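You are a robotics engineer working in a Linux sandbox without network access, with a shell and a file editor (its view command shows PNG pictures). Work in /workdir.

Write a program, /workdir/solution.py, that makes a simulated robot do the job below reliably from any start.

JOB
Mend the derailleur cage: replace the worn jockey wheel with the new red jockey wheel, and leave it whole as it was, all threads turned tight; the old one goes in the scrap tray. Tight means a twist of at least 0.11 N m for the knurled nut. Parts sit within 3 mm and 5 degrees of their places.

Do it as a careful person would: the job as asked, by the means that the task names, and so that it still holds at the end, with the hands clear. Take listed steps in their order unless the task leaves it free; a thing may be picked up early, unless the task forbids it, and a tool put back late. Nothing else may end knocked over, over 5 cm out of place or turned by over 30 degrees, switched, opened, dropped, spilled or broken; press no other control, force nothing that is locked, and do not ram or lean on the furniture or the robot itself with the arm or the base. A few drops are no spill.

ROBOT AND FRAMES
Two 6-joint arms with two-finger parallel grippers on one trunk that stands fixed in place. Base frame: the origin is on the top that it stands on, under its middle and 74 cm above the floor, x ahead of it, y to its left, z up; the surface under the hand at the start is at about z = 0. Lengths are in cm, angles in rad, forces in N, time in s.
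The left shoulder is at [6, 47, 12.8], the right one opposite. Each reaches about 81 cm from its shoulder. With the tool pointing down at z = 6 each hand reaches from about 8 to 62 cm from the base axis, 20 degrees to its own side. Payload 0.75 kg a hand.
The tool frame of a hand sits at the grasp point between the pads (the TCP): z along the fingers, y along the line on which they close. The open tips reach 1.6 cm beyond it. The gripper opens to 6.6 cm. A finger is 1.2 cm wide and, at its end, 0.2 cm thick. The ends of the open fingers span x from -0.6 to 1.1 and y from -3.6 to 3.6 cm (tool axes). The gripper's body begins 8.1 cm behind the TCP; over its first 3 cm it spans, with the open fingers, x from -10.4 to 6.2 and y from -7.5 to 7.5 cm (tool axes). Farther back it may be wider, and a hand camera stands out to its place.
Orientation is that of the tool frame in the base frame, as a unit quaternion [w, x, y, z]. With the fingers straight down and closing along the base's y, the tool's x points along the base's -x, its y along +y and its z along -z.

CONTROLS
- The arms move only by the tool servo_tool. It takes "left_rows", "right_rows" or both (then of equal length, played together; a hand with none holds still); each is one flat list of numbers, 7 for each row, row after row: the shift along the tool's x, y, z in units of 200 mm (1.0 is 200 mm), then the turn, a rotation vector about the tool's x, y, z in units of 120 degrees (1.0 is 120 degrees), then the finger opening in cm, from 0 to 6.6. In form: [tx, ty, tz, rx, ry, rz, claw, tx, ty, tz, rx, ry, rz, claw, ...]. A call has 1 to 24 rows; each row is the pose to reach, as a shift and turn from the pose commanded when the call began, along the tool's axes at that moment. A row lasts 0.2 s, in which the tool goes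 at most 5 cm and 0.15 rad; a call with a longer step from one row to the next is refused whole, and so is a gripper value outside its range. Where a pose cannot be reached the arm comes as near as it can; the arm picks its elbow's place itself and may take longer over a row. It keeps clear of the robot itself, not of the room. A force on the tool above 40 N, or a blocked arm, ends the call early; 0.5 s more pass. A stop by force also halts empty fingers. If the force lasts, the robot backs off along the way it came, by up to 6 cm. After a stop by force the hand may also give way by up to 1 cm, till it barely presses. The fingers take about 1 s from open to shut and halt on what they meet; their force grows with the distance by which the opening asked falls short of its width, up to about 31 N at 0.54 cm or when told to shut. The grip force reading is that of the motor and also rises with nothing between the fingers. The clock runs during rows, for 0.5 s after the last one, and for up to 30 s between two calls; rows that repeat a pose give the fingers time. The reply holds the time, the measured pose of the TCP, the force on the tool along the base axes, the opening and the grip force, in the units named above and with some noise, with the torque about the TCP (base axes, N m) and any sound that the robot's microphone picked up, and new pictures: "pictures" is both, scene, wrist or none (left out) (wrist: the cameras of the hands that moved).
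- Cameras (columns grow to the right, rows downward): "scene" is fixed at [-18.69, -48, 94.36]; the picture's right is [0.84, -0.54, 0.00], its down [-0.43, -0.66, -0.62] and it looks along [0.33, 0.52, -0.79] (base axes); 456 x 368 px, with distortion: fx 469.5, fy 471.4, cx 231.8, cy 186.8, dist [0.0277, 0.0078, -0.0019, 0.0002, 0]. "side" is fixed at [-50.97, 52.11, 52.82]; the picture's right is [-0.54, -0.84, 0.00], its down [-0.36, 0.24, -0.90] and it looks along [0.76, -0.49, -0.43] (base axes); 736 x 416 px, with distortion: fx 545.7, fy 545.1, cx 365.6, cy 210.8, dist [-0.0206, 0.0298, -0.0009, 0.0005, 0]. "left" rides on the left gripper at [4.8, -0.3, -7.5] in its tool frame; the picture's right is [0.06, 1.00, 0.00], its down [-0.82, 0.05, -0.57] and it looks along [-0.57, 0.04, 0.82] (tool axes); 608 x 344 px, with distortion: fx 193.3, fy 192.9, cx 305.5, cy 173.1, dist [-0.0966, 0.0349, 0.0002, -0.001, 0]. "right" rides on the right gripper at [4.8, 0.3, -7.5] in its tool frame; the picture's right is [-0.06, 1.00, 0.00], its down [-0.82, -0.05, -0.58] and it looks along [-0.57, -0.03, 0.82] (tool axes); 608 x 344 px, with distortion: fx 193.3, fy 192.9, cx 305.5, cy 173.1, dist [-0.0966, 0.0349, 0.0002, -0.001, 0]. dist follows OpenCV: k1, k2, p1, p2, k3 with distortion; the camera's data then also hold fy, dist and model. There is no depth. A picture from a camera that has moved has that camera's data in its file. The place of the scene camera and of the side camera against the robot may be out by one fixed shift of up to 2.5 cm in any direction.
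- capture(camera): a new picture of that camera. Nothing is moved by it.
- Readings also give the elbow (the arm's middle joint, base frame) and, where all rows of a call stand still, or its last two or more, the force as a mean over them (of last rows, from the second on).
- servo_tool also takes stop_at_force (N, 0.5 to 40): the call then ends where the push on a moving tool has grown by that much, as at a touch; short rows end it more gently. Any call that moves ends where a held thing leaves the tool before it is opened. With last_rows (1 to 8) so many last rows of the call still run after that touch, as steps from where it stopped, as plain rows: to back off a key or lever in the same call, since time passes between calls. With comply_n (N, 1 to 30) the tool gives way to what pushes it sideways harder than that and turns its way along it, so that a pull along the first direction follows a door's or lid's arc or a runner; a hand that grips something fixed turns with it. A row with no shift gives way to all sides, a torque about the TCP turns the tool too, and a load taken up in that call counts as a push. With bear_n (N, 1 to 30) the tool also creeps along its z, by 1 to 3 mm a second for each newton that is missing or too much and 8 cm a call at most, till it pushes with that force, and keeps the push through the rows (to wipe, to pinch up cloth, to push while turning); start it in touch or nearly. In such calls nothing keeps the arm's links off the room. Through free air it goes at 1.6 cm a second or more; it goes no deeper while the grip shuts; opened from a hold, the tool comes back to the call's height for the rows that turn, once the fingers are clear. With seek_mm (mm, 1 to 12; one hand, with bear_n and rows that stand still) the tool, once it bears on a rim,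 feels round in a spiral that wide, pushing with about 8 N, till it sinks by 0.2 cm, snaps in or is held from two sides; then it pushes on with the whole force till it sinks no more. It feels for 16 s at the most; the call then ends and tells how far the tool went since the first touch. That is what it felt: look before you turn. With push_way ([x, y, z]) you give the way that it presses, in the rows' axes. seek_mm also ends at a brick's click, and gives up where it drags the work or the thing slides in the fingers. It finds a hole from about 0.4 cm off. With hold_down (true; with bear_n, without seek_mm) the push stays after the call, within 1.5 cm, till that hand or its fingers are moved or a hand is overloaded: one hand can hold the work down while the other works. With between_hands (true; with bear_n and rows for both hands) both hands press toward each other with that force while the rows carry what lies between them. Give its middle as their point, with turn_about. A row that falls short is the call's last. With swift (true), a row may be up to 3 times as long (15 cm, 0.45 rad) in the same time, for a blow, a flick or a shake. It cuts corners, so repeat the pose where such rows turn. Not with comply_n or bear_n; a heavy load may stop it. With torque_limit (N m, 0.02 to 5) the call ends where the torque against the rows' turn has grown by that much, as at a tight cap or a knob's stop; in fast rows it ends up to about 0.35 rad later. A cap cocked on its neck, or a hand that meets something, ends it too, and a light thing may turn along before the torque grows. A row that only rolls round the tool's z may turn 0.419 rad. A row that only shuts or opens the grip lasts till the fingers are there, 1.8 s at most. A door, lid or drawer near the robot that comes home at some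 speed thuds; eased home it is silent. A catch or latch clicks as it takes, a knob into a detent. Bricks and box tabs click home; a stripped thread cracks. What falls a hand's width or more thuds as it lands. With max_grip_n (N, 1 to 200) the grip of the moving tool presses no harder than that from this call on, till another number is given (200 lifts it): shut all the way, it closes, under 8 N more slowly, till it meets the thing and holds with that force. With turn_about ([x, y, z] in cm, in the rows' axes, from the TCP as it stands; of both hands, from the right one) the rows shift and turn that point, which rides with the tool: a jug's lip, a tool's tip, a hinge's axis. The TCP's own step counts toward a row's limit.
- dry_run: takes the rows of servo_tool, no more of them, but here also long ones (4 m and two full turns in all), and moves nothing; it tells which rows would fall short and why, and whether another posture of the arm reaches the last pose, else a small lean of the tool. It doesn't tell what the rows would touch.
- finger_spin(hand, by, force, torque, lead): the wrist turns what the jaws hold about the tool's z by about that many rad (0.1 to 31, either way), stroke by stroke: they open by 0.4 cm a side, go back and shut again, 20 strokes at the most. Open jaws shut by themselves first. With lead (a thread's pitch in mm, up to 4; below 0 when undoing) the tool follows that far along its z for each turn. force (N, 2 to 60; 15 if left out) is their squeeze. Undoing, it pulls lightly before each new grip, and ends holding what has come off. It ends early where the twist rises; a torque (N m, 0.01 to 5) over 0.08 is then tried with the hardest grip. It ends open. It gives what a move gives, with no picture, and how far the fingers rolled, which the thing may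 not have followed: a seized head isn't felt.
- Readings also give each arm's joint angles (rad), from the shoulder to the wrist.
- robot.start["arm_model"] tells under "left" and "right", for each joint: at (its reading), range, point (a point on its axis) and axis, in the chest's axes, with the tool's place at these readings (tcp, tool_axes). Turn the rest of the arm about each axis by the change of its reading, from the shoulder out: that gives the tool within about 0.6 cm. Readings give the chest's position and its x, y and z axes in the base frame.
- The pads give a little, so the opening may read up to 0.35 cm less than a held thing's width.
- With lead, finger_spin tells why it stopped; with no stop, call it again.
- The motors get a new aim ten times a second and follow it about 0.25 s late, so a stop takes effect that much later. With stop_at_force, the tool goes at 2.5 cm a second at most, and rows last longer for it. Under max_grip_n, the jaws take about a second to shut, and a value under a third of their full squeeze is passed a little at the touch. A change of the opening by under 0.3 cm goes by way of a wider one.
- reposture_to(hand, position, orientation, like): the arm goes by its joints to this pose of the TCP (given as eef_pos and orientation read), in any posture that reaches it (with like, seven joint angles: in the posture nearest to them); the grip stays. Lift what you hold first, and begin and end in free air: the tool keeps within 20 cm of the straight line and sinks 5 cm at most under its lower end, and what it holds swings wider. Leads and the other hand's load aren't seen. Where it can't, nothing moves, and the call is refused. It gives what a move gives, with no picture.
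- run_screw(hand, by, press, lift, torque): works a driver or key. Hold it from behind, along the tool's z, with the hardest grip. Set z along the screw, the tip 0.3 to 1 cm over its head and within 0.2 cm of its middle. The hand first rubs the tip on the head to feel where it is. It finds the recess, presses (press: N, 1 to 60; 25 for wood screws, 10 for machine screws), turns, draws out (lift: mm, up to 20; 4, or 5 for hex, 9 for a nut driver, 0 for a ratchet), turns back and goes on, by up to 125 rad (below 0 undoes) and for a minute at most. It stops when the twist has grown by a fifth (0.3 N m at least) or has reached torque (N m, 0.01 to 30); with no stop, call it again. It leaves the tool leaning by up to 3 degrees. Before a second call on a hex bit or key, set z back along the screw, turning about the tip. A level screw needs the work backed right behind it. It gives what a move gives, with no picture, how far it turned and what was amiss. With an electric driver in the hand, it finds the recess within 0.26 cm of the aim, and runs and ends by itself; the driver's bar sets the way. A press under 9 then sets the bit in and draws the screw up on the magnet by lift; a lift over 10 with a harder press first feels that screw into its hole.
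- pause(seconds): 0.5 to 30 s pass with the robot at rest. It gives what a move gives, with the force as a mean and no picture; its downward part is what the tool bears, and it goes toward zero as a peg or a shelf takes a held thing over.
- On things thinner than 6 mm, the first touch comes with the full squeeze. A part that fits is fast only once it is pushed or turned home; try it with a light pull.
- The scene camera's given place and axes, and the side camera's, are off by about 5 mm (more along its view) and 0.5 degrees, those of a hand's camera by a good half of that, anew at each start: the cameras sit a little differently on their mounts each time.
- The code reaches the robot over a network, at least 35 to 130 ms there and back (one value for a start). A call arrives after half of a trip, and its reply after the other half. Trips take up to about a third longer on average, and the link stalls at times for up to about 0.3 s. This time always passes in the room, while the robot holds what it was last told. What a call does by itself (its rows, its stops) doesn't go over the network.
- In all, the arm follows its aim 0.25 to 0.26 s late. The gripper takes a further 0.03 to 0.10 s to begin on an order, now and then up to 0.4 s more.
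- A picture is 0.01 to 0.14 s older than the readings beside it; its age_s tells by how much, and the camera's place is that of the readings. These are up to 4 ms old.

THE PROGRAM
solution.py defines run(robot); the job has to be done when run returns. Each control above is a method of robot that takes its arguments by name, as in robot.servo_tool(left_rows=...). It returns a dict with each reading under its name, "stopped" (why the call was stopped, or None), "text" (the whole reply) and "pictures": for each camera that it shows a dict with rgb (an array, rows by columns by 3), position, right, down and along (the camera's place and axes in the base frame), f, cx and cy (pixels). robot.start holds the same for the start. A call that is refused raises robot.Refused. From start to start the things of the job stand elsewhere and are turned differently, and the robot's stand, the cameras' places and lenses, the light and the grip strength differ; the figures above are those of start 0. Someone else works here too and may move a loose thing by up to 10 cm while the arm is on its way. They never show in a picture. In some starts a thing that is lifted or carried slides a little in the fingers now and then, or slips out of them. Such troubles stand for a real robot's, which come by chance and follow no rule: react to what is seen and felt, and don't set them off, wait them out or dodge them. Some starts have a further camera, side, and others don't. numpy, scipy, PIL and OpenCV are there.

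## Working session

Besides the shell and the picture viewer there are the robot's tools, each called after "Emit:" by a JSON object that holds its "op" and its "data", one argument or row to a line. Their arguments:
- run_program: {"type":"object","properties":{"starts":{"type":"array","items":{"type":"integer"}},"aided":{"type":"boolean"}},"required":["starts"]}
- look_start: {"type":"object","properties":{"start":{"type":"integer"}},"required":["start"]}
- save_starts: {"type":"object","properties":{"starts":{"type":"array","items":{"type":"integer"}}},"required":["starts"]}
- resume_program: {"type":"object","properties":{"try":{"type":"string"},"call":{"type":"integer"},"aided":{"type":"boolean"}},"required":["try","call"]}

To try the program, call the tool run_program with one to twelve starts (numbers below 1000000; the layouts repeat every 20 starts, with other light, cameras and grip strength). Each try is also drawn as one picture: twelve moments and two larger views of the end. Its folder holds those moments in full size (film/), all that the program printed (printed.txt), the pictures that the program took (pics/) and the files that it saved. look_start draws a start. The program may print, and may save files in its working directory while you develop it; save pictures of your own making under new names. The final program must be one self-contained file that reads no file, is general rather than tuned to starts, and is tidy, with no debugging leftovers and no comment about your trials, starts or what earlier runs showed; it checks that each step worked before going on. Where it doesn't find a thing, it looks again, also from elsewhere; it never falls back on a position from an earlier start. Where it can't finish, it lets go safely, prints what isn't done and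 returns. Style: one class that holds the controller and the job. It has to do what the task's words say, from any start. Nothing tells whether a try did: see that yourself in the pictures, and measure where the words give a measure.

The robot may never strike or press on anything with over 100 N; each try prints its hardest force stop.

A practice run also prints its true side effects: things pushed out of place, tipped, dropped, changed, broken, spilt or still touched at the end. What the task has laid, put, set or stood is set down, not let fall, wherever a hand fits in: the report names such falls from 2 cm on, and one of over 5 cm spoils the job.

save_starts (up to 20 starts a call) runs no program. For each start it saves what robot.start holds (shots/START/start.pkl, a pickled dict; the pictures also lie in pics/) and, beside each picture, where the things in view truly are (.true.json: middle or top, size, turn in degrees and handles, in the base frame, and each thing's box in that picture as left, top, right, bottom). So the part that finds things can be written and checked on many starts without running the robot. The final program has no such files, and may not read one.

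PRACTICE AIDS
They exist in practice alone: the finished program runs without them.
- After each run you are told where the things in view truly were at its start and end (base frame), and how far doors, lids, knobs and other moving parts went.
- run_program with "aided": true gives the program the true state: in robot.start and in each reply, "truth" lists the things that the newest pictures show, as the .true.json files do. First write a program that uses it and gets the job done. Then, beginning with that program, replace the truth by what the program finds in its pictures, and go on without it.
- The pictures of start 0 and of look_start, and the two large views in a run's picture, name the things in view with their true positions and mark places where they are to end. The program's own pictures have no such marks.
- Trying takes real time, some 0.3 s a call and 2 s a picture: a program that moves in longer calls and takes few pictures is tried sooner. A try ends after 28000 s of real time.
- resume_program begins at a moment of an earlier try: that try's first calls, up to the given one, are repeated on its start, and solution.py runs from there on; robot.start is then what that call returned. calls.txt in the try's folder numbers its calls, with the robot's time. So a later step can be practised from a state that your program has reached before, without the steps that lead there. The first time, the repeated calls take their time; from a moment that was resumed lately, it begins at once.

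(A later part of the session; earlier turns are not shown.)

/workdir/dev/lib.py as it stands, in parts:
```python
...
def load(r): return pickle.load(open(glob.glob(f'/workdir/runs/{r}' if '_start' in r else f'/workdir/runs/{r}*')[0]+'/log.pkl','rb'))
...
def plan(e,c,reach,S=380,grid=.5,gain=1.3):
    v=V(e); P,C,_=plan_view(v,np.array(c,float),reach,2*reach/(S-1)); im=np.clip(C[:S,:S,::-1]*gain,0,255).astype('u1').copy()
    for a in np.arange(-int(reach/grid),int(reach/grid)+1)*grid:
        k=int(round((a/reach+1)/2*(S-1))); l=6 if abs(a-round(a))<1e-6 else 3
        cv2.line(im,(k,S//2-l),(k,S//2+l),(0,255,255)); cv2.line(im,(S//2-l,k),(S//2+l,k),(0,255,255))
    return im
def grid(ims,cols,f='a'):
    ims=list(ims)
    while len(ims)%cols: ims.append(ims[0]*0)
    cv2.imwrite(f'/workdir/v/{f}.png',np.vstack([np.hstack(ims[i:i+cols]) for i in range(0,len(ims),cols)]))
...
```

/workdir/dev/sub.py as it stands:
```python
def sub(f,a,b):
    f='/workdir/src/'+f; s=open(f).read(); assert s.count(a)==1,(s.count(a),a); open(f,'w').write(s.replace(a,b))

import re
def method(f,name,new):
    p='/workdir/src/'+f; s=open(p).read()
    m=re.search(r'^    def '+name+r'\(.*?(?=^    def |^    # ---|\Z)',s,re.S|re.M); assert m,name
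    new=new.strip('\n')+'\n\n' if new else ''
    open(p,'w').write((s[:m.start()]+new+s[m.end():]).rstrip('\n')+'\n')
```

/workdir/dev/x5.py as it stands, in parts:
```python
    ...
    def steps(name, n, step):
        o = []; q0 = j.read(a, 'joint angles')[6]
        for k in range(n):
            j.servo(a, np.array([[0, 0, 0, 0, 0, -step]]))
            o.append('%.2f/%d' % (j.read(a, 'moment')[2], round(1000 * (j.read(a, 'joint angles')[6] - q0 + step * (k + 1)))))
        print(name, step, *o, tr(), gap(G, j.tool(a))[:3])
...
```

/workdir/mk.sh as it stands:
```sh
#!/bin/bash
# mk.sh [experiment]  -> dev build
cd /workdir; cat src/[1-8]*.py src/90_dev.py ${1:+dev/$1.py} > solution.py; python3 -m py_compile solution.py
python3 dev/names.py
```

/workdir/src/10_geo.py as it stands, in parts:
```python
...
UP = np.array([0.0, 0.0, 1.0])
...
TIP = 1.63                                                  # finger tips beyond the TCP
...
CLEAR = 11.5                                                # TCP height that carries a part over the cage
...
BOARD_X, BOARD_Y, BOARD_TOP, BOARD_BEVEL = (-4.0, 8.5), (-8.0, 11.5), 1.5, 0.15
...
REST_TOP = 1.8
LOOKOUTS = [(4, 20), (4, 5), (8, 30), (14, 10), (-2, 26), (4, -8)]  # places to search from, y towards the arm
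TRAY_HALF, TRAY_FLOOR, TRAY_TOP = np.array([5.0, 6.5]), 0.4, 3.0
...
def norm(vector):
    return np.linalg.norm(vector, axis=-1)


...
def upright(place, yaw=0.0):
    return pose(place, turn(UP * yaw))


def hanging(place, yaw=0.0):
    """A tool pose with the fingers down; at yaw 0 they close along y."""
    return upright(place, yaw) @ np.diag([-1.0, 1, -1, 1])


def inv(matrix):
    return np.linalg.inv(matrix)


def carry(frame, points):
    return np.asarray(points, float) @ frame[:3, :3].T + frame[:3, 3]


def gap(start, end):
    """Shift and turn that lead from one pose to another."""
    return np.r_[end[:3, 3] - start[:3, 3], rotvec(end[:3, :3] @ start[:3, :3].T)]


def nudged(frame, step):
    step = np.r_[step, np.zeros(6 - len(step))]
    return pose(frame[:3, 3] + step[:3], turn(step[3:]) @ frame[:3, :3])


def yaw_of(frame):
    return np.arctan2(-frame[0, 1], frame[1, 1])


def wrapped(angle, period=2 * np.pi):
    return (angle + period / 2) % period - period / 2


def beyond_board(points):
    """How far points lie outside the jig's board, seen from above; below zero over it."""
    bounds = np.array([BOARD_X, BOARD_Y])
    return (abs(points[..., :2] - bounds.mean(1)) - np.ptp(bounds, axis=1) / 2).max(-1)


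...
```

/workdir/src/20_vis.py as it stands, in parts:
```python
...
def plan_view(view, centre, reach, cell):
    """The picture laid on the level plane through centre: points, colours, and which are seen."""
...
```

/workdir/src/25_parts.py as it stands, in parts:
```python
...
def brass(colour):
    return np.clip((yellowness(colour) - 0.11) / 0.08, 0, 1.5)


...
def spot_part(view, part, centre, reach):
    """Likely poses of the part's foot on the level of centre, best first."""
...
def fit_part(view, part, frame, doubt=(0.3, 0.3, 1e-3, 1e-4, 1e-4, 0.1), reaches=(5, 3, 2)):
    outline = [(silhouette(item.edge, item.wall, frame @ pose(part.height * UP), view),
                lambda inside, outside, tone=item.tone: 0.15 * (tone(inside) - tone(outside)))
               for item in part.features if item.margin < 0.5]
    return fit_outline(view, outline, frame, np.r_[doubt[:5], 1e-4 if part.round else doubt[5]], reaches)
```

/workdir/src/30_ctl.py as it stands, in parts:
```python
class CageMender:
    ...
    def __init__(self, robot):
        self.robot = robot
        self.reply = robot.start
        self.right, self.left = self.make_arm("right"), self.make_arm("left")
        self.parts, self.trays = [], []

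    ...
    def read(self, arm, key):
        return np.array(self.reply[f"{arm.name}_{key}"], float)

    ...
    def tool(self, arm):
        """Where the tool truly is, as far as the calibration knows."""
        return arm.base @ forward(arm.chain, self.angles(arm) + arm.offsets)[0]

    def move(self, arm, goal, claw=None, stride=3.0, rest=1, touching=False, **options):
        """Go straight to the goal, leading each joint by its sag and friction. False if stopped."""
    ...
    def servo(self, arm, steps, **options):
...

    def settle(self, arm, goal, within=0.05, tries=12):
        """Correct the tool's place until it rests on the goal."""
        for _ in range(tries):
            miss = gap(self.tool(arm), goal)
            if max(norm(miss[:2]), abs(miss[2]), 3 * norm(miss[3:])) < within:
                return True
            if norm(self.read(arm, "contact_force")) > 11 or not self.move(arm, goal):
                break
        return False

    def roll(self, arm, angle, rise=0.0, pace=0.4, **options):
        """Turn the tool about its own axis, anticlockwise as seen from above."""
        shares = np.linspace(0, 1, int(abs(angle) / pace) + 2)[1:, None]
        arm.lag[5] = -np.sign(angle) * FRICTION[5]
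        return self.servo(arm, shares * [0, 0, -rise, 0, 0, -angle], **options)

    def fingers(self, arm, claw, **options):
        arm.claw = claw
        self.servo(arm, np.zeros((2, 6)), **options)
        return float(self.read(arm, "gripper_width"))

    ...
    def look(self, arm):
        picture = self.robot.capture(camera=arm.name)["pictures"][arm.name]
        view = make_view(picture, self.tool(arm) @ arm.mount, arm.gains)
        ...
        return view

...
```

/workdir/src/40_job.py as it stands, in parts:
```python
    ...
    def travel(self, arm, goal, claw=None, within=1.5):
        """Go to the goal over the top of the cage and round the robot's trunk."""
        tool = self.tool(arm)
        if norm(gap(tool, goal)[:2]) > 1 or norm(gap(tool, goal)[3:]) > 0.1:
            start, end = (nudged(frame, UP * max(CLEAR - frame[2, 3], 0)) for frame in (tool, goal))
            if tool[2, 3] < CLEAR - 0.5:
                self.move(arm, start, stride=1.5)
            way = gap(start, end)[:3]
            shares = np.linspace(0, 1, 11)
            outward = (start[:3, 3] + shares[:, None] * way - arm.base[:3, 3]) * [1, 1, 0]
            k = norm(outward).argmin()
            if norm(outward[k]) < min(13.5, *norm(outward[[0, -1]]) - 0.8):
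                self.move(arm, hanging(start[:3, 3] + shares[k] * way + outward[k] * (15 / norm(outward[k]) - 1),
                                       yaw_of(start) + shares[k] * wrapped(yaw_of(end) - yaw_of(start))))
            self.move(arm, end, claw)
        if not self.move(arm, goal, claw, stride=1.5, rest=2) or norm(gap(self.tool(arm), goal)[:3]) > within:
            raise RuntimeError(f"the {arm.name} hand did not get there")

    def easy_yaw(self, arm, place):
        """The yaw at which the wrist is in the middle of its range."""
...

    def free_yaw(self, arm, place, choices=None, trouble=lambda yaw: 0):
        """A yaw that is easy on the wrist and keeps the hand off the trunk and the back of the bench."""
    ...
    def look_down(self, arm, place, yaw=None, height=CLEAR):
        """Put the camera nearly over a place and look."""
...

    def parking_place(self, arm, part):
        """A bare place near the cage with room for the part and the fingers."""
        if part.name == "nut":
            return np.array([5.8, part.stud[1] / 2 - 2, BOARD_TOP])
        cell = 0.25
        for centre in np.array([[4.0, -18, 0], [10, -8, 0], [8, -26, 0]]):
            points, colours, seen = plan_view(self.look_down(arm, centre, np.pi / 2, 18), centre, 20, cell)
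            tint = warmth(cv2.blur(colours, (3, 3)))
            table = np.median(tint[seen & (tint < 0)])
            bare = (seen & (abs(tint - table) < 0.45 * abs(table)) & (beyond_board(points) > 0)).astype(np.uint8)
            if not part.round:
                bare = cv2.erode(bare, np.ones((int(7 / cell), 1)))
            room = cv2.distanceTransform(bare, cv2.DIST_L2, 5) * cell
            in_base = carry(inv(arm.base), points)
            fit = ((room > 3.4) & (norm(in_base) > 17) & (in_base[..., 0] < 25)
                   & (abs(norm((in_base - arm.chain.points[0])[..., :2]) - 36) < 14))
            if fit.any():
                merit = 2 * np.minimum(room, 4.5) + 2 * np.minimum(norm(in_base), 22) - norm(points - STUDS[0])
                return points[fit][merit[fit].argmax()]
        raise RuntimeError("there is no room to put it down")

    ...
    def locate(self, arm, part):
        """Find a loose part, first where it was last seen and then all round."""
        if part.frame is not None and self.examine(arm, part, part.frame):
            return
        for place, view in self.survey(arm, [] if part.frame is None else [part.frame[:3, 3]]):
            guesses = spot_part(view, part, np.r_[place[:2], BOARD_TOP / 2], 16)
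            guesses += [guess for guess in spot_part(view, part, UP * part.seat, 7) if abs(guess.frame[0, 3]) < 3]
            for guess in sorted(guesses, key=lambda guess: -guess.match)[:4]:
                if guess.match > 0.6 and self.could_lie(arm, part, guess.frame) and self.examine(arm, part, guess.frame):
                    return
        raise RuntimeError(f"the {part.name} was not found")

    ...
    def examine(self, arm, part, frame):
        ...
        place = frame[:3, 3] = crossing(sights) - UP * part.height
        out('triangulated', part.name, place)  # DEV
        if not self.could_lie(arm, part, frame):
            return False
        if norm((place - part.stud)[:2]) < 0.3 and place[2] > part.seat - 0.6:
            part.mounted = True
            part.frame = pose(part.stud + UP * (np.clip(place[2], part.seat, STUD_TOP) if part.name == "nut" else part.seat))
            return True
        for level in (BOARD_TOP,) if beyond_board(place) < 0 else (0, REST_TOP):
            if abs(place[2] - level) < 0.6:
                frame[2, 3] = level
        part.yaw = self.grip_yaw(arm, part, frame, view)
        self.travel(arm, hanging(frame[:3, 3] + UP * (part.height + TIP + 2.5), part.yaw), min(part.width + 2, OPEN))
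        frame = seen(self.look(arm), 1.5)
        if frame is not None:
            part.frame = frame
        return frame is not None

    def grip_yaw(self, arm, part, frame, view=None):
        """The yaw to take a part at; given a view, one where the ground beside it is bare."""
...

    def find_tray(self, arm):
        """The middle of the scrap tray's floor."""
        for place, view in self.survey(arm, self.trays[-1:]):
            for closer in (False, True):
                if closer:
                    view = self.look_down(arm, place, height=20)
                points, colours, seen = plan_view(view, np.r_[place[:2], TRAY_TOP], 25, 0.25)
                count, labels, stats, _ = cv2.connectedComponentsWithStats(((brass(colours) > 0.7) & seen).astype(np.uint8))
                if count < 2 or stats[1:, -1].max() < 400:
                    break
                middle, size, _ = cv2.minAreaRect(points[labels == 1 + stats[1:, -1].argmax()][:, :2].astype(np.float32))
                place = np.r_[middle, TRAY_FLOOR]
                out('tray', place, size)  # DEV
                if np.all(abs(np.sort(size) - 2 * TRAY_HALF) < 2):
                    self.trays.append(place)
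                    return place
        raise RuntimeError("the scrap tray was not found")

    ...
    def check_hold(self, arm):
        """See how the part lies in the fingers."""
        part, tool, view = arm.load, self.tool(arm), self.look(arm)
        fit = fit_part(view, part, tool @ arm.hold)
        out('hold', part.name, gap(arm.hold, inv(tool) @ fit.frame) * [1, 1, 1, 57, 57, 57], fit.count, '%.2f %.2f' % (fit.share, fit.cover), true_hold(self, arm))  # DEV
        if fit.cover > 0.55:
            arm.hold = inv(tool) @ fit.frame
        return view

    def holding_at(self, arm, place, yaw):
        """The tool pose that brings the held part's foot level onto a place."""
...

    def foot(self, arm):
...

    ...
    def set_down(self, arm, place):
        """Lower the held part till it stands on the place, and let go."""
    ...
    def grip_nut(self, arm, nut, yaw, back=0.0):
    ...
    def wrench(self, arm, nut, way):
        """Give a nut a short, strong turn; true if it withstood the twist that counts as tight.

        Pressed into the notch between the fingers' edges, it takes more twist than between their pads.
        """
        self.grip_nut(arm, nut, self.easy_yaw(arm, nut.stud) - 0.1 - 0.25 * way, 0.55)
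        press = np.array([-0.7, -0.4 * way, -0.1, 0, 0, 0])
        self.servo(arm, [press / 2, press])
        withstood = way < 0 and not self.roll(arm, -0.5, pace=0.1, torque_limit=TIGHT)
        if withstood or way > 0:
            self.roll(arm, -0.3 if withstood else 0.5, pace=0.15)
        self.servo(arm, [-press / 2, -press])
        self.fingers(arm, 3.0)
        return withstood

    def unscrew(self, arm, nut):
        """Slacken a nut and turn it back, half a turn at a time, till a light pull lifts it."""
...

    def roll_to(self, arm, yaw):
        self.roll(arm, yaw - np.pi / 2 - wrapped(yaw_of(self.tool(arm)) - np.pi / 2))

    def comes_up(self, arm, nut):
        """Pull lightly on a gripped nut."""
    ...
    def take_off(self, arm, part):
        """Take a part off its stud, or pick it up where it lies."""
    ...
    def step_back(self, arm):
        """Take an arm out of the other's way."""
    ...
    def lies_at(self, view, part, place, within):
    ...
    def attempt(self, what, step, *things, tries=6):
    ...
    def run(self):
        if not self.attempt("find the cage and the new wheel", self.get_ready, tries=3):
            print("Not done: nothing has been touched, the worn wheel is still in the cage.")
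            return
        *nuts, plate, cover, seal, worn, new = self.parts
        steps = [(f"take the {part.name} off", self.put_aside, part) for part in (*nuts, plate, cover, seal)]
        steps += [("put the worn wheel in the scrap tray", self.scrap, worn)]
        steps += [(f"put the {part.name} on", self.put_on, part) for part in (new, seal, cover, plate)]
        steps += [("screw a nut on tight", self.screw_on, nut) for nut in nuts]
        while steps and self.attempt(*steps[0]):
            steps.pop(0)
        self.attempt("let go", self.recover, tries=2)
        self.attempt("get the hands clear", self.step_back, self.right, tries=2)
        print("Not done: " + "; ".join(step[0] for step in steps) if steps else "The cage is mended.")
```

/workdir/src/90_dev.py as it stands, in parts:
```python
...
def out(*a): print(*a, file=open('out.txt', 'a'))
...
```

```bash
cd /workdir && cp -r src dev/src_026 && cat > /tmp/e.py <<'E'
exec(open('/workdir/dev/sub.py').read())
sub('30_ctl.py','self.parts, self.trays = [], []','self.parts, self.tray = [], None')
method('30_ctl.py','settle','''
    def settle(self, arm, goal, within=0.05, tries=12):
        """Correct the tool's place until it rests on the goal; the last tries may end a little farther off."""
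        for count in range(tries + 4):
            miss = gap(self.tool(arm), goal)
            if max(norm(miss[:2]), abs(miss[2]), 3 * norm(miss[3:])) < within + 0.015 * max(count + 4 - tries, 0):
                return
            if norm(self.read(arm, "contact_force")) > 11 or not self.move(arm, goal):
                return
''')
method('40_job.py','roll_to','')
sub('30_ctl.py','''    def fingers(self''','''    def roll_to(self, arm, yaw):
        self.roll(arm, yaw - np.pi / 2 - wrapped(yaw_of(self.tool(arm)) - np.pi / 2))

    def fingers(self''')
open('/workdir/src/25_parts.py','a').write('''

def spot_tray(view, centre):
    """The pose of the tray's floor, with y along its length, and whether all of the tray is seen."""
    points, colours, seen = plan_view(view, np.r_[centre[:2], TRAY_TOP], 25, 0.25)
    yellow = cv2.morphologyEx(((brass(colours) > 0.7) & seen).astype(np.float32), cv2.MORPH_OPEN, np.ones((2, 2)))
    densest = np.unravel_index(cv2.GaussianBlur(yellow, (0, 0), 20).argmax(), yellow.shape)
    patch = points[(yellow > 0) & (norm(points - points[densest]) < 11)][:, :2]
    if len(patch) < 400:
        return None, False
    middle, (width, length), degrees = cv2.minAreaRect(patch.astype(np.float32))
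    return (upright([*middle, TRAY_FLOOR], np.radians(degrees + 90 * (width > length))),
            np.all(abs(np.sort([width, length]) - 2 * TRAY_HALF) < 1.4))
''')
method('40_job.py','find_tray','''
    def find_tray(self, arm):
        for place, view in self.survey(arm, self.tray):
            tray, whole = spot_tray(view, place)
            if tray is not None and norm((tray[:3, 3] - place)[:2]) > 1:
                tray, whole = spot_tray(self.look_down(arm, tray[:3, 3], height=20), tray[:3, 3])
            out('tray', whole, tray is not None and (tray[:3, 3], np.degrees(yaw_of(tray))))  # DEV
            if whole:
                self.tray = tray
                return
        raise RuntimeError("the scrap tray was not found")

    def in_tray(self, place):
        return self.tray is not None and np.all(abs(carry(inv(self.tray), place)[:2]) < TRAY_HALF)
''')
method('40_job.py','survey','''
    def survey(self, arm, last_seen):
        """Look at the bench from above, one stretch after another: yields each place with its view."""
        places = [np.array([x, arm.side * y, 0.0]) for x, y in LOOKOUTS]
        for place in places if last_seen is None else [last_seen[:3, 3], *places]:
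            yield place, self.look_down(arm, place, height=18)
''')
sub('40_job.py','self.survey(arm, [] if part.frame is None else [part.frame[:3, 3]])','self.survey(arm, part.frame)')
sub('40_job.py','''        if not part.round:
            middle = -arm.side * np.pi / 3
            return self.free_yaw(arm, place, middle + wrapped(yaw_of(frame) + np.array([-0.5, 0.5]) * np.pi - middle))
''','''        if not part.round or self.in_tray(place):
            needed, middle = yaw_of(self.tray) if part.round else yaw_of(frame) + np.pi / 2, -arm.side * np.pi / 3
            return self.free_yaw(arm, place, middle + wrapped(needed + np.array([0, np.pi]) - middle))
''')
sub('40_job.py','''        for level in (BOARD_TOP,) if beyond_board(place) < 0 else (0, REST_TOP):''','''        for level in [BOARD_TOP] if beyond_board(place) < 0 else [TRAY_FLOOR] if self.in_tray(place) else [0, REST_TOP]:''')
sub('40_job.py','UP * (part.height + TIP + 2.5)','UP * (TIP + 3.6)')
sub('40_job.py','''        if not self.move(arm, goal, claw, stride=1.5, rest=2) or norm(gap(self.tool(arm), goal)[:3]) > within:
''','''        care = {"stop_at_force": 18} if goal[2, 3] < CLEAR - 2 else {}
        if not self.move(arm, goal, claw, stride=1.5, rest=2, **care) or norm(gap(self.tool(arm), goal)[:3]) > within:
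''')
method('40_job.py','scrap','''
    def carry_to_tray(self, arm):
        """Bring the held wheel over the tray's middle, keeping it low once it is clear of the jig."""
        for _ in range(4):
            place = np.r_[self.tray[:2, 3], TRAY_TOP + 1]
            yaw = self.grip_yaw(arm, arm.load, self.tray)
            way = np.linspace(np.r_[self.foot(arm)[:2], place[2]], place, 40)
            self.travel(arm, self.holding_at(arm, [*way[beyond_board(way) > 4.5], place][0], yaw))
            self.move(arm, self.holding_at(arm, place, yaw), stride=1.5, rest=2)
            tray, whole = spot_tray(self.look(arm), place)
            out('tray low', whole, tray is not None and (tray[:3, 3], np.degrees(yaw_of(tray))))  # DEV
            if whole and norm(gap(tray, self.tray)[:2]) < 1.2:
                return
            self.find_tray(arm)
        raise RuntimeError("the scrap tray is not seen under the hand")

    def scrap(self, wheel):
        arm = self.left
        self.step_back(self.right)
        self.find_tray(arm)
        if not wheel.mounted:
            self.locate(arm, wheel)
        place = wheel.frame[:3, 3]
        if self.in_tray(place) and abs(carry(inv(self.tray), place)[1]) > 1.3:
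            print("The worn wheel lies in the scrap tray, too near its wall to be taken up again.")
        else:
            self.take_off(arm, wheel)
            self.carry_to_tray(arm)
            place = self.tray[:3, 3]
            self.set_down(arm, place)
            if not self.lies_at(self.look_down(arm, place, self.grip_yaw(arm, wheel, self.tray)), wheel, place, 3.5):
                raise RuntimeError("the worn wheel is not seen in the tray")
        self.step_back(arm)
''')
sub('40_job.py','''        self.grip_nut(arm, nut, self.easy_yaw(arm, nut.stud) - 0.1 - 0.25 * way, 0.55)
''','''        yaw = self.easy_yaw(arm, nut.stud) - 0.1 - 0.25 * way
        self.roll_to(arm, yaw)
        self.fingers(arm, 4.5)
        self.grip_nut(arm, nut, yaw, 0.55)
''')
sub('40_job.py','''        self.servo(arm, [-press / 2, -press])
        self.fingers(arm, 3.0)
''','''        self.servo(arm, [-press / 2, -press])
        self.fingers(arm, 4.5)
        self.move(arm, hanging(nut.frame[:3, 3] + UP * (nut.height + TIP), yaw), stride=0.5)
        self.fingers(arm, 3.0)
''')
sub('40_job.py','''        fit = fit_part(view, part, tool @ arm.hold)
''','''        frames = [tool @ arm.hold]
        frames += [nudged(frames[0], gap(frames[0], guess.frame)[:3])
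                   for guess in spot_part(view, part, self.foot(arm), 0.8)[:1]]
        fit = max((fit_part(view, part, frame) for frame in frames), key=lambda fit: fit.count)
''')
sub('40_job.py','''        while steps and self.attempt(*steps[0]):
            steps.pop(0)
        self.attempt("let go", self.recover, tries=2)
        self.attempt("get the hands clear", self.step_back, self.right, tries=2)
        print("Not done: " + "; ".join(step[0] for step in steps) if steps else "The cage is mended.")
''','''        undone, blocked = [], False
        for what, step, part in steps:
            if blocked:
                undone.append(what)
            elif not self.attempt(what, step, part):
                undone.append(what)
                self.attempt("let go", self.recover, tries=2)
                blocked = step in (self.put_aside, self.put_on) or worn.mounted
        self.attempt("get the hands clear", self.step_back, self.right, tries=2)
        print("Not done: " + "; ".join(undone) if undone else "The cage is mended.")
''')
E
python3 /tmp/e.py && ./mk.sh
```

```text
UNUSED resumed
```

Emit:
{"op": "run_program", "data": {
  "starts": [8,17,18,19,120,221,322,423],
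  "aided": true
}}

```text
start 8: the program ran to its end; ended at 1528 s after 1158 calls; force stops 0; side effects: none; picture: runs/031_start8/film.png
truly, at the start (base frame, cm): red jockey wheel middle [12.0, 4.2, 5.4], turned -90.0 degrees; bearing seal middle [12.0, 4.2, 6.0], turned -90.0 degrees; red jockey wheel middle [10.0, -26.8, 2.2], turned -73.0 degrees; bearing seal middle [12.0, -4.2, 6.0], turned -90.0 degrees; dust cover middle [12.0, -4.2, 6.4], turned -90.0 degrees; cage plate middle [12.0, 0.0, 7.3], turned -90.0 degrees; knurled nut middle [12.0, 4.2, 7.7], turned -90.0 degrees; knurled nut middle [12.0, -4.2, 7.7], turned -90.0 degrees; worn jockey wheel middle [12.0, -4.2, 5.4], turned -90.0 degrees; scrap tray top [12.0, 28.0, 0.4], turned -90.0 degrees; leaflet middle [36.8, 6.5, 13.3], turned -105.0 degrees; oil can middle [49.8, 43.0, 9.3], turned -104.0 degrees; scrap tray middle [12.0, 28.0, 1.5], turned -90.0 degrees; wheel rest middle [10.0, -26.8, 0.9], turned -73.0 degrees
truly, at the end (base frame, cm): red jockey wheel middle [12.0, 4.2, 5.4], turned -90.0 degrees; bearing seal middle [12.0, 4.2, 6.0], turned -90.0 degrees; dust cover middle [12.0, 4.2, 6.4], turned -90.0 degrees; red jockey wheel middle [12.0, -4.2, 5.4], turned -133.0 degrees; bearing seal middle [12.0, -4.2, 6.0], turned -90.0 degrees; dust cover middle [12.0, -4.2, 6.4], turned -90.0 degrees; cage plate middle [12.1, 0.0, 7.3], turned -90.0 degrees; knurled nut middle [12.0, 4.2, 7.6], turned -74.0 degrees; knurled nut middle [12.0, -4.2, 7.6], turned -69.0 degrees; worn jockey wheel middle [12.3, 28.0, 0.8], turned -90.0 degrees; scrap tray top [12.0, 28.0, 0.4], turned -90.0 degrees; scrap tray middle [12.0, 28.0, 1.5], turned -90.0 degrees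; wheel rest middle [10.0, -26.8, 0.9], turned -73.0 degrees; leaflet middle [36.9, 6.5, 13.3], turned -105.0 degrees; oil can middle [49.8, 43.0, 9.3], turned -104.0 degrees; masking tape middle [52.2, -43.0, 1.3], turned -76.0 degrees
The cage is mended.
calls 1159 pics 81 cpu 22

start 17: the program ran to its end; ended at 574 s after 423 calls; force stops 0; side effects: none; picture: runs/031_start17/film.png
truly, at the start (base frame, cm): red jockey wheel middle [12.0, 4.2, 5.4], turned -90.0 degrees; bearing seal middle [12.0, 4.2, 6.0], turned -90.0 degrees; red jockey wheel middle [13.2, -18.4, 2.2], turned -94.0 degrees; bearing seal middle [12.0, -4.2, 6.0], turned -90.0 degrees; cage plate middle [12.0, 0.0, 7.3], turned -90.0 degrees; knurled nut middle [12.0, 4.2, 7.7], turned -90.0 degrees; knurled nut middle [12.0, -4.2, 7.7], turned -90.0 degrees; worn jockey wheel middle [12.0, -4.2, 5.4], turned -90.0 degrees; scrap tray top [12.0, 28.0, 0.4], turned -90.0 degrees; leaflet middle [40.9, 0.3, 13.3], turned -100.0 degrees; wheel rest middle [13.2, -18.4, 0.9], turned -94.0 degrees; oil can middle [49.8, 43.1, 9.3], turned -104.0 degrees; scrap tray middle [12.0, 28.0, 1.5], turned -90.0 degrees
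truly, at the end (base frame, cm): red jockey wheel middle [12.0, 4.2, 5.4], turned -90.0 degrees; bearing seal middle [12.0, 4.2, 6.0], turned -90.0 degrees; red jockey wheel middle [13.2, -18.4, 2.2], turned -94.0 degrees; bearing seal middle [12.0, -4.2, 6.0], turned -98.0 degrees; cage plate middle [12.0, 0.0, 7.3], turned -90.0 degrees; knurled nut middle [12.0, 4.2, 7.7], turned -90.0 degrees; knurled nut middle [14.7, -3.8, 2.0], turned 126.0 degrees; worn jockey wheel middle [12.0, -4.2, 5.4], turned -98.0 degrees; scrap tray top [12.0, 28.0, 0.4], turned -90.0 degrees; scrap tray middle [12.0, 28.0, 1.5], turned -90.0 degrees; wheel rest middle [13.2, -18.4, 0.9], turned -94.0 degrees; leaflet middle [40.9, 0.3, 13.3], turned -100.0 degrees; oil can middle [49.8, 43.1, 9.3], turned -104.0 degrees; masking tape middle [52.2, -43.0, 1.3], turned -76.0 degrees
195 Trouble while trying to take the nut off: the nut slipped out of the fingers.
227 Trouble while trying to take the nut off: the right hand did not get there.
258 Trouble while trying to take the nut off: the right hand did not get there.
325 Trouble while trying to take the nut off: the nut was not found.
370 Trouble while trying to take the nut off: the nut was not found.
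419 Trouble while trying to take the nut off: the nut was not found.
Not done: take the nut off; take the nut off; take the cage plate off; take the dust cover off; take the bearing seal off; put the worn wheel in the scrap tray; put the new wheel on; put the bearing seal on; put the dust cover on; put the cage plate on; screw a nut on tight; screw a nut on tight
calls 424 pics 101 cpu 14

start 18: the program ran to its end; ended at 1366 s after 1039 calls; force stops 0; side effects: none; picture: runs/031_start18/film.png
truly, at the start (base frame, cm): red jockey wheel middle [12.0, 4.2, 5.4], turned -90.0 degrees; bearing seal middle [12.0, 4.2, 6.0], turned -90.0 degrees; red jockey wheel middle [22.1, -25.8, 2.2], turned -97.0 degrees; bearing seal middle [12.0, -4.2, 6.0], turned -90.0 degrees; cage plate middle [12.0, 0.0, 7.3], turned -90.0 degrees; knurled nut middle [12.0, 4.2, 7.7], turned -90.0 degrees; knurled nut middle [12.0, -4.2, 7.7], turned -90.0 degrees; worn jockey wheel middle [12.0, -4.2, 5.4], turned -90.0 degrees; scrap tray top [12.0, 28.0, 0.4], turned -90.0 degrees; leaflet middle [40.5, 6.7, 13.3], turned -76.0 degrees; oil can middle [49.8, 43.0, 9.3], turned -104.0 degrees; wheel rest middle [22.1, -25.8, 0.9], turned -97.0 degrees; scrap tray middle [12.0, 28.0, 1.5], turned -90.0 degrees
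truly, at the end (base frame, cm): red jockey wheel middle [12.0, 4.2, 5.4], turned -90.0 degrees; bearing seal middle [12.0, 4.2, 6.0], turned -90.0 degrees; red jockey wheel middle [12.0, -4.2, 5.4], turned -142.0 degrees; bearing seal middle [12.0, -4.2, 6.0], turned -90.0 degrees; cage plate middle [12.0, 0.0, 7.3], turned -89.0 degrees; knurled nut middle [10.1, -0.1, 2.0], turned 170.0 degrees; knurled nut middle [12.0, -4.2, 7.6], turned -75.0 degrees; worn jockey wheel middle [12.5, 27.6, 0.8], turned -90.0 degrees; scrap tray top [12.0, 27.3, 0.4], turned -90.0 degrees; scrap tray middle [12.0, 27.3, 1.5], turned -90.0 degrees; wheel rest middle [22.1, -25.8, 0.9], turned -97.0 degrees; leaflet middle [40.5, 6.7, 13.3], turned -76.0 degrees; oil can middle [49.8, 43.0, 9.3], turned -104.0 degrees; masking tape middle [52.2, -43.0, 1.3], turned -76.0 degrees
914 Trouble while trying to screw a nut on tight: the right hand did not get there.
938 Trouble while trying to screw a nut on tight: the right hand did not get there.
962 Trouble while trying to screw a nut on tight: the right hand did not get there.
986 Trouble while trying to screw a nut on tight: the right hand did not get there.
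1010 Trouble while trying to screw a nut on tight: the right hand did not get there.
1034 Trouble while trying to screw a nut on tight: the right hand did not get there.
Not done: screw a nut on tight
calls 1040 pics 120 cpu 24

start 19: the program ran to its end; ended at 1586 s after 1199 calls; force stops 0; side effects: none; picture: runs/031_start19/film.png
truly, at the start (base frame, cm): red jockey wheel middle [12.0, 4.2, 5.4], turned -90.0 degrees; bearing seal middle [12.0, 4.2, 6.0], turned -90.0 degrees; red jockey wheel middle [11.1, -18.8, 2.2], turned -118.0 degrees; bearing seal middle [12.0, -4.2, 6.0], turned -90.0 degrees; cage plate middle [12.0, 0.0, 7.3], turned -90.0 degrees; knurled nut middle [12.0, 4.2, 7.7], turned -90.0 degrees; knurled nut middle [12.0, -4.2, 7.7], turned -90.0 degrees; worn jockey wheel middle [12.0, -4.2, 5.4], turned -90.0 degrees; scrap tray top [12.0, 28.0, 0.4], turned -90.0 degrees; masking tape middle [52.2, -43.0, 1.3], turned -76.0 degrees; oil can middle [49.8, 43.0, 9.3], turned -104.0 degrees; scrap tray middle [12.0, 28.0, 1.5], turned -90.0 degrees; leaflet middle [39.8, -8.0, 13.3], turned -103.0 degrees; wheel rest middle [11.1, -18.8, 0.9], turned -118.0 degrees
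truly, at the end (base frame, cm): red jockey wheel middle [12.0, 4.2, 5.4], turned -90.0 degrees; bearing seal middle [12.0, 4.2, 6.0], turned -90.0 degrees; red jockey wheel middle [12.0, -4.2, 5.4], turned 122.0 degrees; bearing seal middle [12.0, -4.2, 6.0], turned -90.0 degrees; cage plate middle [12.0, -0.1, 7.3], turned -90.0 degrees; knurled nut middle [12.0, 4.2, 7.6], turned -103.0 degrees; knurled nut middle [13.3, -0.2, 2.0], turned 150.0 degrees; worn jockey wheel middle [12.1, 28.3, 0.8], turned -15.0 degrees; scrap tray top [12.0, 28.0, 0.4], turned -90.0 degrees; scrap tray middle [12.0, 28.0, 1.5], turned -90.0 degrees; wheel rest middle [11.1, -18.8, 0.9], turned -118.0 degrees; leaflet middle [39.8, -8.0, 13.3], turned -103.0 degrees; oil can middle [49.8, 43.0, 9.3], turned -104.0 degrees; masking tape middle [52.2, -43.0, 1.3], turned -76.0 degrees
449 Trouble while trying to take the bearing seal off: the bearing seal slipped out of the fingers.
479 Trouble while trying to take the bearing seal off: the bearing seal slipped out of the fingers.
548 Trouble while trying to put the worn wheel in the scrap tray: the worn wheel slipped out of the fingers.
868 Trouble while trying to screw a nut on tight: the nut was not found.
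901 Trouble while trying to screw a nut on tight: the nut was not found.
934 Trouble while trying to screw a nut on tight: the nut was not found.
967 Trouble while trying to screw a nut on tight: the nut was not found.
1000 Trouble while trying to screw a nut on tight: the nut was not found.
1033 Trouble while trying to screw a nut on tight: the nut was not found.
Not done: screw a nut on tight
calls 1200 pics 168 cpu 31

start 120: the program ran to its end; ended at 1705 s after 1248 calls; force stops 0; side effects: none; picture: runs/031_start120/film.png
truly, at the start (base frame, cm): red jockey wheel middle [12.0, 4.2, 5.4], turned -90.0 degrees; bearing seal middle [12.0, 4.2, 6.0], turned -90.0 degrees; red jockey wheel middle [10.4, -23.2, 2.2], turned -62.0 degrees; bearing seal middle [12.0, -4.2, 6.0], turned -90.0 degrees; dust cover middle [12.0, -4.2, 6.4], turned -90.0 degrees; cage plate middle [12.0, 0.0, 7.3], turned -90.0 degrees; knurled nut middle [12.0, 4.2, 7.7], turned -90.0 degrees; knurled nut middle [12.0, -4.2, 7.7], turned -90.0 degrees; worn jockey wheel middle [12.0, -4.2, 5.4], turned -90.0 degrees; scrap tray top [12.0, 28.0, 0.4], turned -90.0 degrees; leaflet middle [43.2, -1.1, 13.3], turned -88.0 degrees; oil can middle [49.8, 43.1, 9.3], turned -104.0 degrees; scrap tray middle [12.0, 28.0, 1.5], turned -90.0 degrees; wheel rest middle [10.4, -23.2, 0.9], turned -62.0 degrees
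truly, at the end (base frame, cm): red jockey wheel middle [12.0, 4.2, 5.4], turned -90.0 degrees; bearing seal middle [12.0, 4.2, 6.0], turned -90.0 degrees; dust cover middle [12.0, 4.2, 6.4], turned -90.0 degrees; red jockey wheel middle [12.0, -4.2, 5.4], turned -137.0 degrees; bearing seal middle [12.0, -4.2, 6.0], turned -89.0 degrees; dust cover middle [12.0, -4.2, 6.4], turned -90.0 degrees; cage plate middle [12.1, -0.1, 7.3], turned -90.0 degrees; knurled nut middle [12.0, 4.2, 7.7], turned -16.0 degrees; knurled nut middle [12.0, -4.2, 7.6], turned -73.0 degrees; worn jockey wheel middle [12.3, 28.8, 0.8], turned -90.0 degrees; scrap tray top [12.0, 28.5, 0.4], turned -90.0 degrees; scrap tray middle [12.0, 28.5, 1.5], turned -90.0 degrees; wheel rest middle [10.4, -23.2, 0.9], turned -62.0 degrees; oil can middle [49.8, 43.1, 9.3], turned -104.0 degrees; leaflet middle [43.2, -1.1, 13.3], turned -88.0 degrees; masking tape middle [52.2, -43.0, 1.3], turned -76.0 degrees
The cage is mended.
calls 1249 pics 82 cpu 24

start 221: the program ran to its end; ended at 1681 s after 1224 calls; force stops 0; side effects: none; picture: runs/031_start221/film.png
truly, at the start (base frame, cm): red jockey wheel middle [12.0, 4.2, 5.4], turned -90.0 degrees; bearing seal middle [12.0, 4.2, 6.0], turned -90.0 degrees; red jockey wheel middle [15.0, -22.1, 2.2], turned -119.0 degrees; bearing seal middle [12.0, -4.2, 6.0], turned -90.0 degrees; dust cover middle [12.0, -4.2, 6.4], turned -90.0 degrees; cage plate middle [12.0, 0.0, 7.3], turned -90.0 degrees; knurled nut middle [12.0, 4.2, 7.7], turned -90.0 degrees; knurled nut middle [12.0, -4.2, 7.7], turned -90.0 degrees; worn jockey wheel middle [12.0, -4.2, 5.4], turned -90.0 degrees; scrap tray top [12.0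, 28.0, 0.4], turned -90.0 degrees; masking tape middle [52.2, -43.0, 1.3], turned -76.0 degrees; scrap tray middle [12.0, 28.0, 1.5], turned -90.0 degrees; leaflet middle [41.9, -10.5, 13.3], turned -77.0 degrees; oil can middle [49.8, 43.0, 9.3], turned -104.0 degrees; wheel rest middle [15.0, -22.1, 0.9], turned -119.0 degrees
truly, at the end (base frame, cm): red jockey wheel middle [12.0, 4.2, 5.4], turned -90.0 degrees; bearing seal middle [12.0, 4.2, 6.0], turned -90.0 degrees; dust cover middle [12.0, 4.2, 6.4], turned -90.0 degrees; red jockey wheel middle [12.0, -4.2, 5.4], turned 121.0 degrees; bearing seal middle [12.0, -4.2, 6.0], turned -90.0 degrees; dust cover middle [12.0, -4.2, 6.4], turned -89.0 degrees; cage plate middle [12.1, 0.0, 7.3], turned -90.0 degrees; knurled nut middle [12.0, 4.2, 7.6], turned -82.0 degrees; knurled nut middle [12.0, -4.2, 7.6], turned -102.0 degrees; worn jockey wheel middle [12.5, 28.6, 0.8], turned -90.0 degrees; scrap tray top [12.0, 28.5, 0.4], turned -90.0 degrees; scrap tray middle [12.0, 28.5, 1.5], turned -90.0 degrees; wheel rest middle [15.0, -22.2, 0.9], turned -119.0 degrees; leaflet middle [41.9, -10.5, 13.3], turned -77.0 degrees; oil can middle [49.8, 43.0, 9.3], turned -104.0 degrees; masking tape middle [52.2, -43.0, 1.3], turned -76.0 degrees
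The cage is mended.
calls 1225 pics 83 cpu 23

start 322: the program ran to its end; ended at 1466 s after 1063 calls; force stops 0; side effects: none; picture: runs/031_start322/film.png
truly, at the start (base frame, cm): red jockey wheel middle [12.0, 4.2, 5.4], turned -90.0 degrees; bearing seal middle [12.0, 4.2, 6.0], turned -90.0 degrees; red jockey wheel middle [16.7, -26.3, 2.2], turned -97.0 degrees; bearing seal middle [12.0, -4.2, 6.0], turned -90.0 degrees; cage plate middle [12.0, 0.0, 7.3], turned -90.0 degrees; knurled nut middle [12.0, 4.2, 7.7], turned -90.0 degrees; knurled nut middle [12.0, -4.2, 7.7], turned -90.0 degrees; worn jockey wheel middle [12.0, -4.2, 5.4], turned -90.0 degrees; scrap tray top [12.0, 28.0, 0.4], turned -90.0 degrees; leaflet middle [41.5, -12.0, 13.3], turned -78.0 degrees; oil can middle [49.8, 43.0, 9.3], turned -104.0 degrees; scrap tray middle [12.0, 28.0, 1.5], turned -90.0 degrees; wheel rest middle [16.7, -26.3, 0.9], turned -97.0 degrees
truly, at the end (base frame, cm): red jockey wheel middle [12.0, 4.2, 5.4], turned -90.0 degrees; bearing seal middle [12.0, 4.2, 6.0], turned -90.0 degrees; dust cover middle [12.0, 4.2, 6.4], turned -90.0 degrees; red jockey wheel middle [12.0, -4.2, 5.4], turned -127.0 degrees; bearing seal middle [12.0, -4.2, 6.0], turned -90.0 degrees; dust cover middle [12.0, -4.2, 6.4], turned -90.0 degrees; cage plate middle [12.0, -0.1, 7.3], turned -90.0 degrees; knurled nut middle [12.0, 4.2, 7.7], turned -21.0 degrees; knurled nut middle [12.0, -4.2, 7.7], turned -2.0 degrees; worn jockey wheel middle [12.3, 27.8, 0.8], turned -90.0 degrees; scrap tray top [12.0, 27.3, 0.4], turned -90.0 degrees; wheel rest middle [16.6, -26.2, 0.9], turned -97.0 degrees; scrap tray middle [12.0, 27.3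, 1.5], turned -90.0 degrees; leaflet middle [41.5, -12.0, 13.3], turned -78.0 degrees; oil can middle [49.8, 43.0, 9.3], turned -104.0 degrees; masking tape middle [52.2, -43.0, 1.3], turned -76.0 degrees
The cage is mended.
calls 1064 pics 80 cpu 21

start 423: the program ran to its end; ended at 1638 s after 1243 calls; force stops 0; side effects: none; picture: runs/031_start423/film.png
truly, at the start (base frame, cm): red jockey wheel middle [12.0, 4.2, 5.4], turned -90.0 degrees; bearing seal middle [12.0, 4.2, 6.0], turned -90.0 degrees; red jockey wheel middle [11.3, -20.3, 2.2], turned -113.0 degrees; bearing seal middle [12.0, -4.2, 6.0], turned -90.0 degrees; cage plate middle [12.0, 0.0, 7.3], turned -90.0 degrees; knurled nut middle [12.0, 4.2, 7.7], turned -90.0 degrees; knurled nut middle [12.0, -4.2, 7.7], turned -90.0 degrees; worn jockey wheel middle [12.0, -4.2, 5.4], turned -90.0 degrees; scrap tray top [12.0, 28.0, 0.4], turned -90.0 degrees; leaflet middle [42.4, -11.7, 13.3], turned -106.0 degrees; scrap tray middle [12.0, 28.0, 1.5], turned -90.0 degrees; wheel rest middle [11.3, -20.3, 0.9], turned -113.0 degrees; oil can middle [49.8, 43.1, 9.3], turned -104.0 degrees
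truly, at the end (base frame, cm): red jockey wheel middle [12.0, 4.2, 5.4], turned -90.0 degrees; bearing seal middle [12.0, 4.2, 6.0], turned -90.0 degrees; red jockey wheel middle [12.0, -4.2, 5.4], turned 107.0 degrees; bearing seal middle [12.0, -4.2, 6.0], turned -114.0 degrees; cage plate middle [11.9, 0.0, 7.3], turned -90.0 degrees; knurled nut middle [12.0, 4.2, 7.7], turned 1.0 degrees; knurled nut middle [14.9, -2.8, 2.0], turned 178.0 degrees; worn jockey wheel middle [12.3, 28.0, 0.8], turned -90.0 degrees; scrap tray top [12.0, 28.0, 0.4], turned -90.0 degrees; scrap tray middle [12.0, 28.0, 1.5], turned -90.0 degrees; wheel rest middle [11.3, -20.3, 0.9], turned -113.0 degrees; leaflet middle [42.4, -11.7, 13.3], turned -106.0 degrees; oil can middle [49.8, 43.1, 9.3], turned -104.0 degrees; masking tape middle [52.2, -43.0, 1.3], turned -76.0 degrees
822 Trouble while trying to screw a nut on tight: the nut was not found.
896 Trouble while trying to screw a nut on tight: the nut was not found.
973 Trouble while trying to screw a nut on tight: the nut was not found.
984 Trouble while trying to screw a nut on tight: the right hand did not get there.
1044 Trouble while trying to screw a nut on tight: the nut was not found.
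1096 Trouble while trying to screw a nut on tight: the nut was not found.
Not done: screw a nut on tight
calls 1244 pics 188 cpu 32
```

```bash
cd /workdir && cat > dev/slips.py <<'E'
import sys; exec(open('/workdir/dev/lib.py').read())
import os
for d in sorted(sum([glob.glob(f'/workdir/runs/{r}_start*') for r in sys.argv[1:]],[])):
    if 'slipped' not in open(d+'/out.txt').read(): continue
    L=load(os.path.basename(d)); o=np.mean([t['centre'] for t in L[0]['truth'] if 'nut' in t['name']],0)*[1,1,0]
    for i,e in enumerate(L):
        if e.get('load') and not L[i+1].get('load') and 'recover' in L[i+1]['tag']:
            k=i
            while 'lift' not in L[k]['tag'] and 'comes_up' not in L[k]['tag']: k-=1
            while 'lift' in L[k]['tag']: k-=1
            key={'new':'red'}.get(e['load'].split()[0],e['load'].split()[0])
            tr=sorted({(tuple((t['centre']-o).round(1).tolist()),t['tilt']) for x in L[i:i+14] for t in x.get('truth') or [] if x.get('pictures') and key in t['name'] and 'centre' in t and (key=='cage' or abs(t['centre'][0]-12)>.15)})
            p=[x for x in L[k:i] if x['fn']!='capture'][-1]
            print(os.path.basename(d),i,e['load'],e['tag'][-32:],'dt %.1f'%(e['t']-L[k]['t']),'from',L[k]['tool'][:3,3].round(1),'prev',p['tool'][:3,3].round(1),'%.1f'%(e['t']-p['t']),'at',e['tool'][:3,3].round(1),tr)
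E
python3 dev/slips.py 025 026 031; python3 v/m.py 031_start17 3 0.8 - 191 196 204 207 210 213 216 220 226; grep -n -A3 "triangulated nut" runs/031_start17/out.txt | cut -c1-200 | head -20
```

```text
025_start5 449 worn wheel ray/survey/look_down/travel/move dt 7.0 from [-0.  -4.1  6.8] prev [-0.  -4.1 11.7] 2.1 at [ 0.1 10.6 14.7] [((2.8, 14.4, 0.4), 0)]
026_start16 352 nut t/put_aside/set_down/travel/move dt 11.7 from [-0.   4.4 10.4] prev [ 5.7  0.2 11.5] 2.0 at [5.7 0.1 7.6] [((5.7, 0.0, 2.0), 0), ((5.8, -4.1, 2.0), 0)]
026_start8 481 worn wheel ray/survey/look_down/travel/move dt 7.9 from [-0.1 -4.2  6.8] prev [-0.1 -4.2 11.3] 2.9 at [ 0.1 24.5 17.6] [((-1.6, 24.5, 0.8), 0)]
031_start17 194 nut t/put_aside/set_down/travel/move dt 12.6 from [-0.  -4.3 10.3] prev [ 5.8 -4.  11.7] 2.4 at [ 5.8 -4.   8.5] [((2.7, -3.8, 2.0), 0)]
031_start19 448 bearing seal attempt/put_aside/set_down/move dt 12.2 from [-0.  -4.2  7.6] prev [  4.4 -11.8   5.7] 1.9 at [  4.5 -11.9   3. ] [((4.4, -11.9, 0.2), 0)]
031_start19 478 bearing seal attempt/put_aside/set_down/move dt 7.0 from [  4.4 -11.9   1.9] prev [  4.6 -11.8   6. ] 1.7 at [  4.6 -12.1   3.7] [((4.6, -11.8, 0.2), 0)]
031_start19 547 worn wheel /scrap/carry_to_tray/travel/move dt 7.0 from [ 0.  -4.2  6.8] prev [ 0.  -4.  11.7] 2.2 at [ 0.3 16.6 12. ] [((0.3, 16.7, 0.4), 0)]
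216:triangulated nut [ 2.69 -3.87  1.4 ]
217-212 side/take_off/locate/examine/travel/move r 295.5 [ 2.71 -3.65 11.51] tilt [0.1 0.3] yaw -0 F [1.5 3.8 0.5] Mz 0.03 w 3.86 g 0.1 
218-213 side/take_off/locate/examine/travel/move r 298.9 [ 2.65 -3.82  7.08] tilt [-0.1  0.1] yaw -0 F [ 0.4 -0.6  5.6] Mz 0.06 w 3.89 g 0.5 {'stop_at_force': 18}
219-214 PIC t/put_aside/take_off/locate/examine/look
--
230:triangulated nut [ 2.68 -3.92  1.58]
231-225 side/take_off/locate/examine/travel/move r 314.5 [ 2.57 -4.04 11.44] tilt [0.1 0.2] yaw -30 F [0.2 3.7 0. ] Mz 0.02 w 3.86 g 0.0 
232-226 side/take_off/locate/examine/travel/move r 318.0 [ 2.51 -4.28  7.75] tilt [0.2 0. ] yaw -30 F [ 0.7 -1.2  3.6] Mz -0.01 w 3.86 g 0.0 {'stop_at_force': 18} stopped in row 6 (right hand): the fo
233-MISHAP take the nut off the right hand did not get there
--
252:triangulated nut [ 2.7  -3.85  1.2 ]
253-243 side/take_off/locate/examine/travel/move r 335.2 [ 2.67 -3.44 11.68] tilt [-0.2  0.3] yaw -0 F [0.9 4.2 0.2] Mz 0.04 w 3.86 g 0.2 
254-244 side/take_off/locate/examine/travel/move r 338.6 [ 2.7  -3.9   7.08] tilt [0.1 0.3] yaw -0 F [ 0.2 -0.2  5.5] Mz 0.06 w 3.89 g 0.2 {'stop_at_force': 18}
255-245 PIC t/put_aside/take_off/locate/examine/look
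--
266:triangulated nut [ 2.75 -3.85  1.27]
267-256 side/take_off/locate/examine/travel/move r 354.7 [ 2.75 -3.79 11.67] tilt [0.  0.4] yaw 45 F [ 0.7  2.3 -0.1] Mz -0.03 w 3.86 g 0.0 
268-257 side/take_off/locate/examine/travel/move r 357.8 [ 2.77 -3.7   8.77] tilt [-0.   0.9] yaw 45 F [-0.1 -1.3  1.5] Mz 0.02 w 3.86 g 0.1 {'stop_at_force': 18} stopped in row 5 (right hand): the fo
269-MISHAP take the nut off the right hand did not get there
--
```

View /workdir/v/a.png

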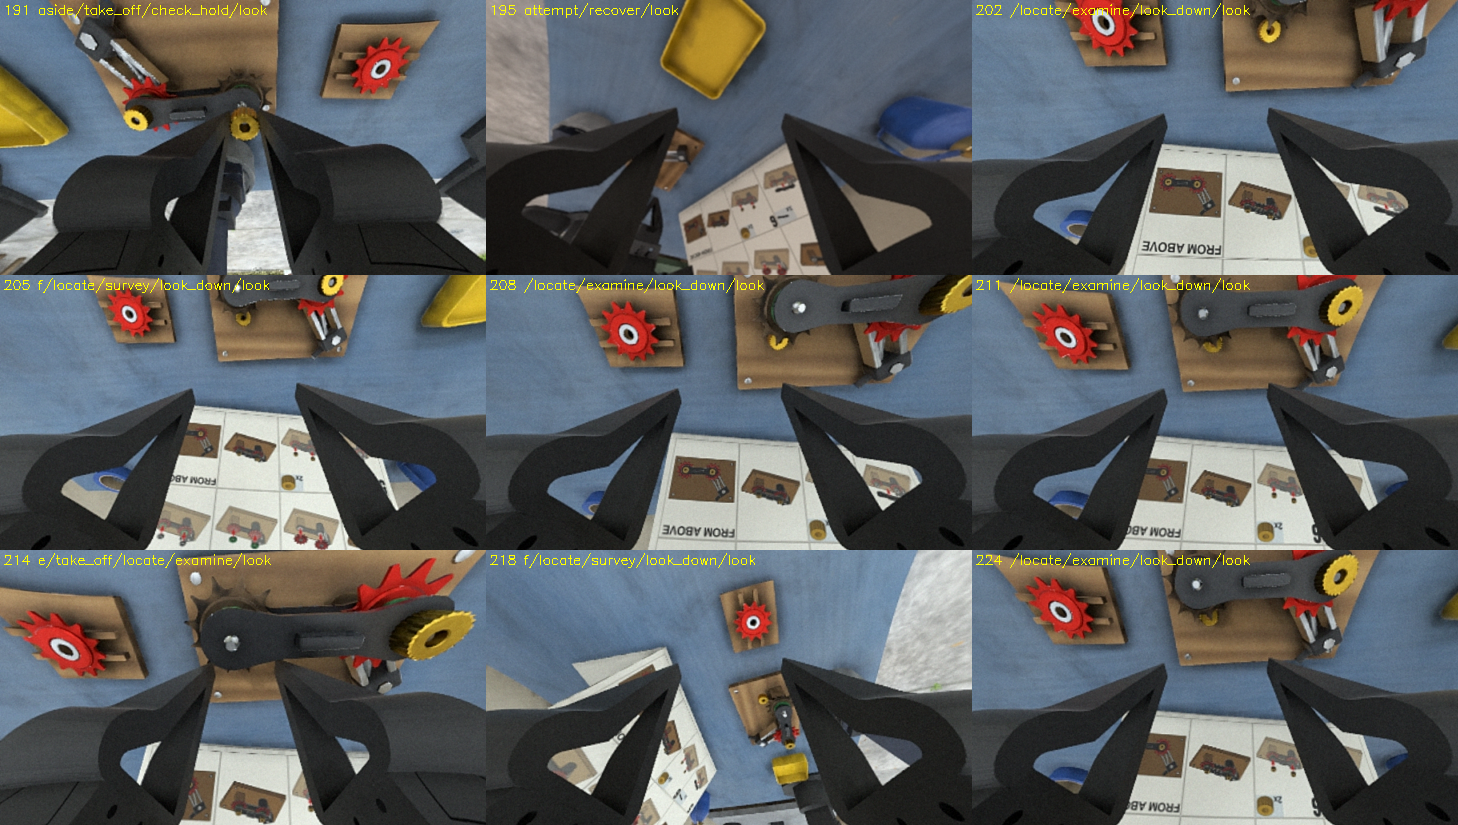

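```bash
cd /workdir && cat > /tmp/a.py <<'E'
exec(open('/workdir/dev/lib.py').read())
ims=[]
for r in ('031_start17','031_start18','031_start221','031_start423','031_start322','031_start19'):
    L=load(r); c=[e for e in L if e.get('pictures') and 'parking_place' in e['tag']] or [e for e in L if e.get('pictures') and 'survey' in e['tag']][:1]
    print(r,len(c)); ims.append(plan(c[-1],[4,-18,0],24,S=480,grid=5,gain=1.1))
grid(ims,3)
E
python3 /tmp/a.py
```

```text
031_start17 1
031_start18 3
031_start221 3
031_start423 3
031_start322 3
031_start19 5
```

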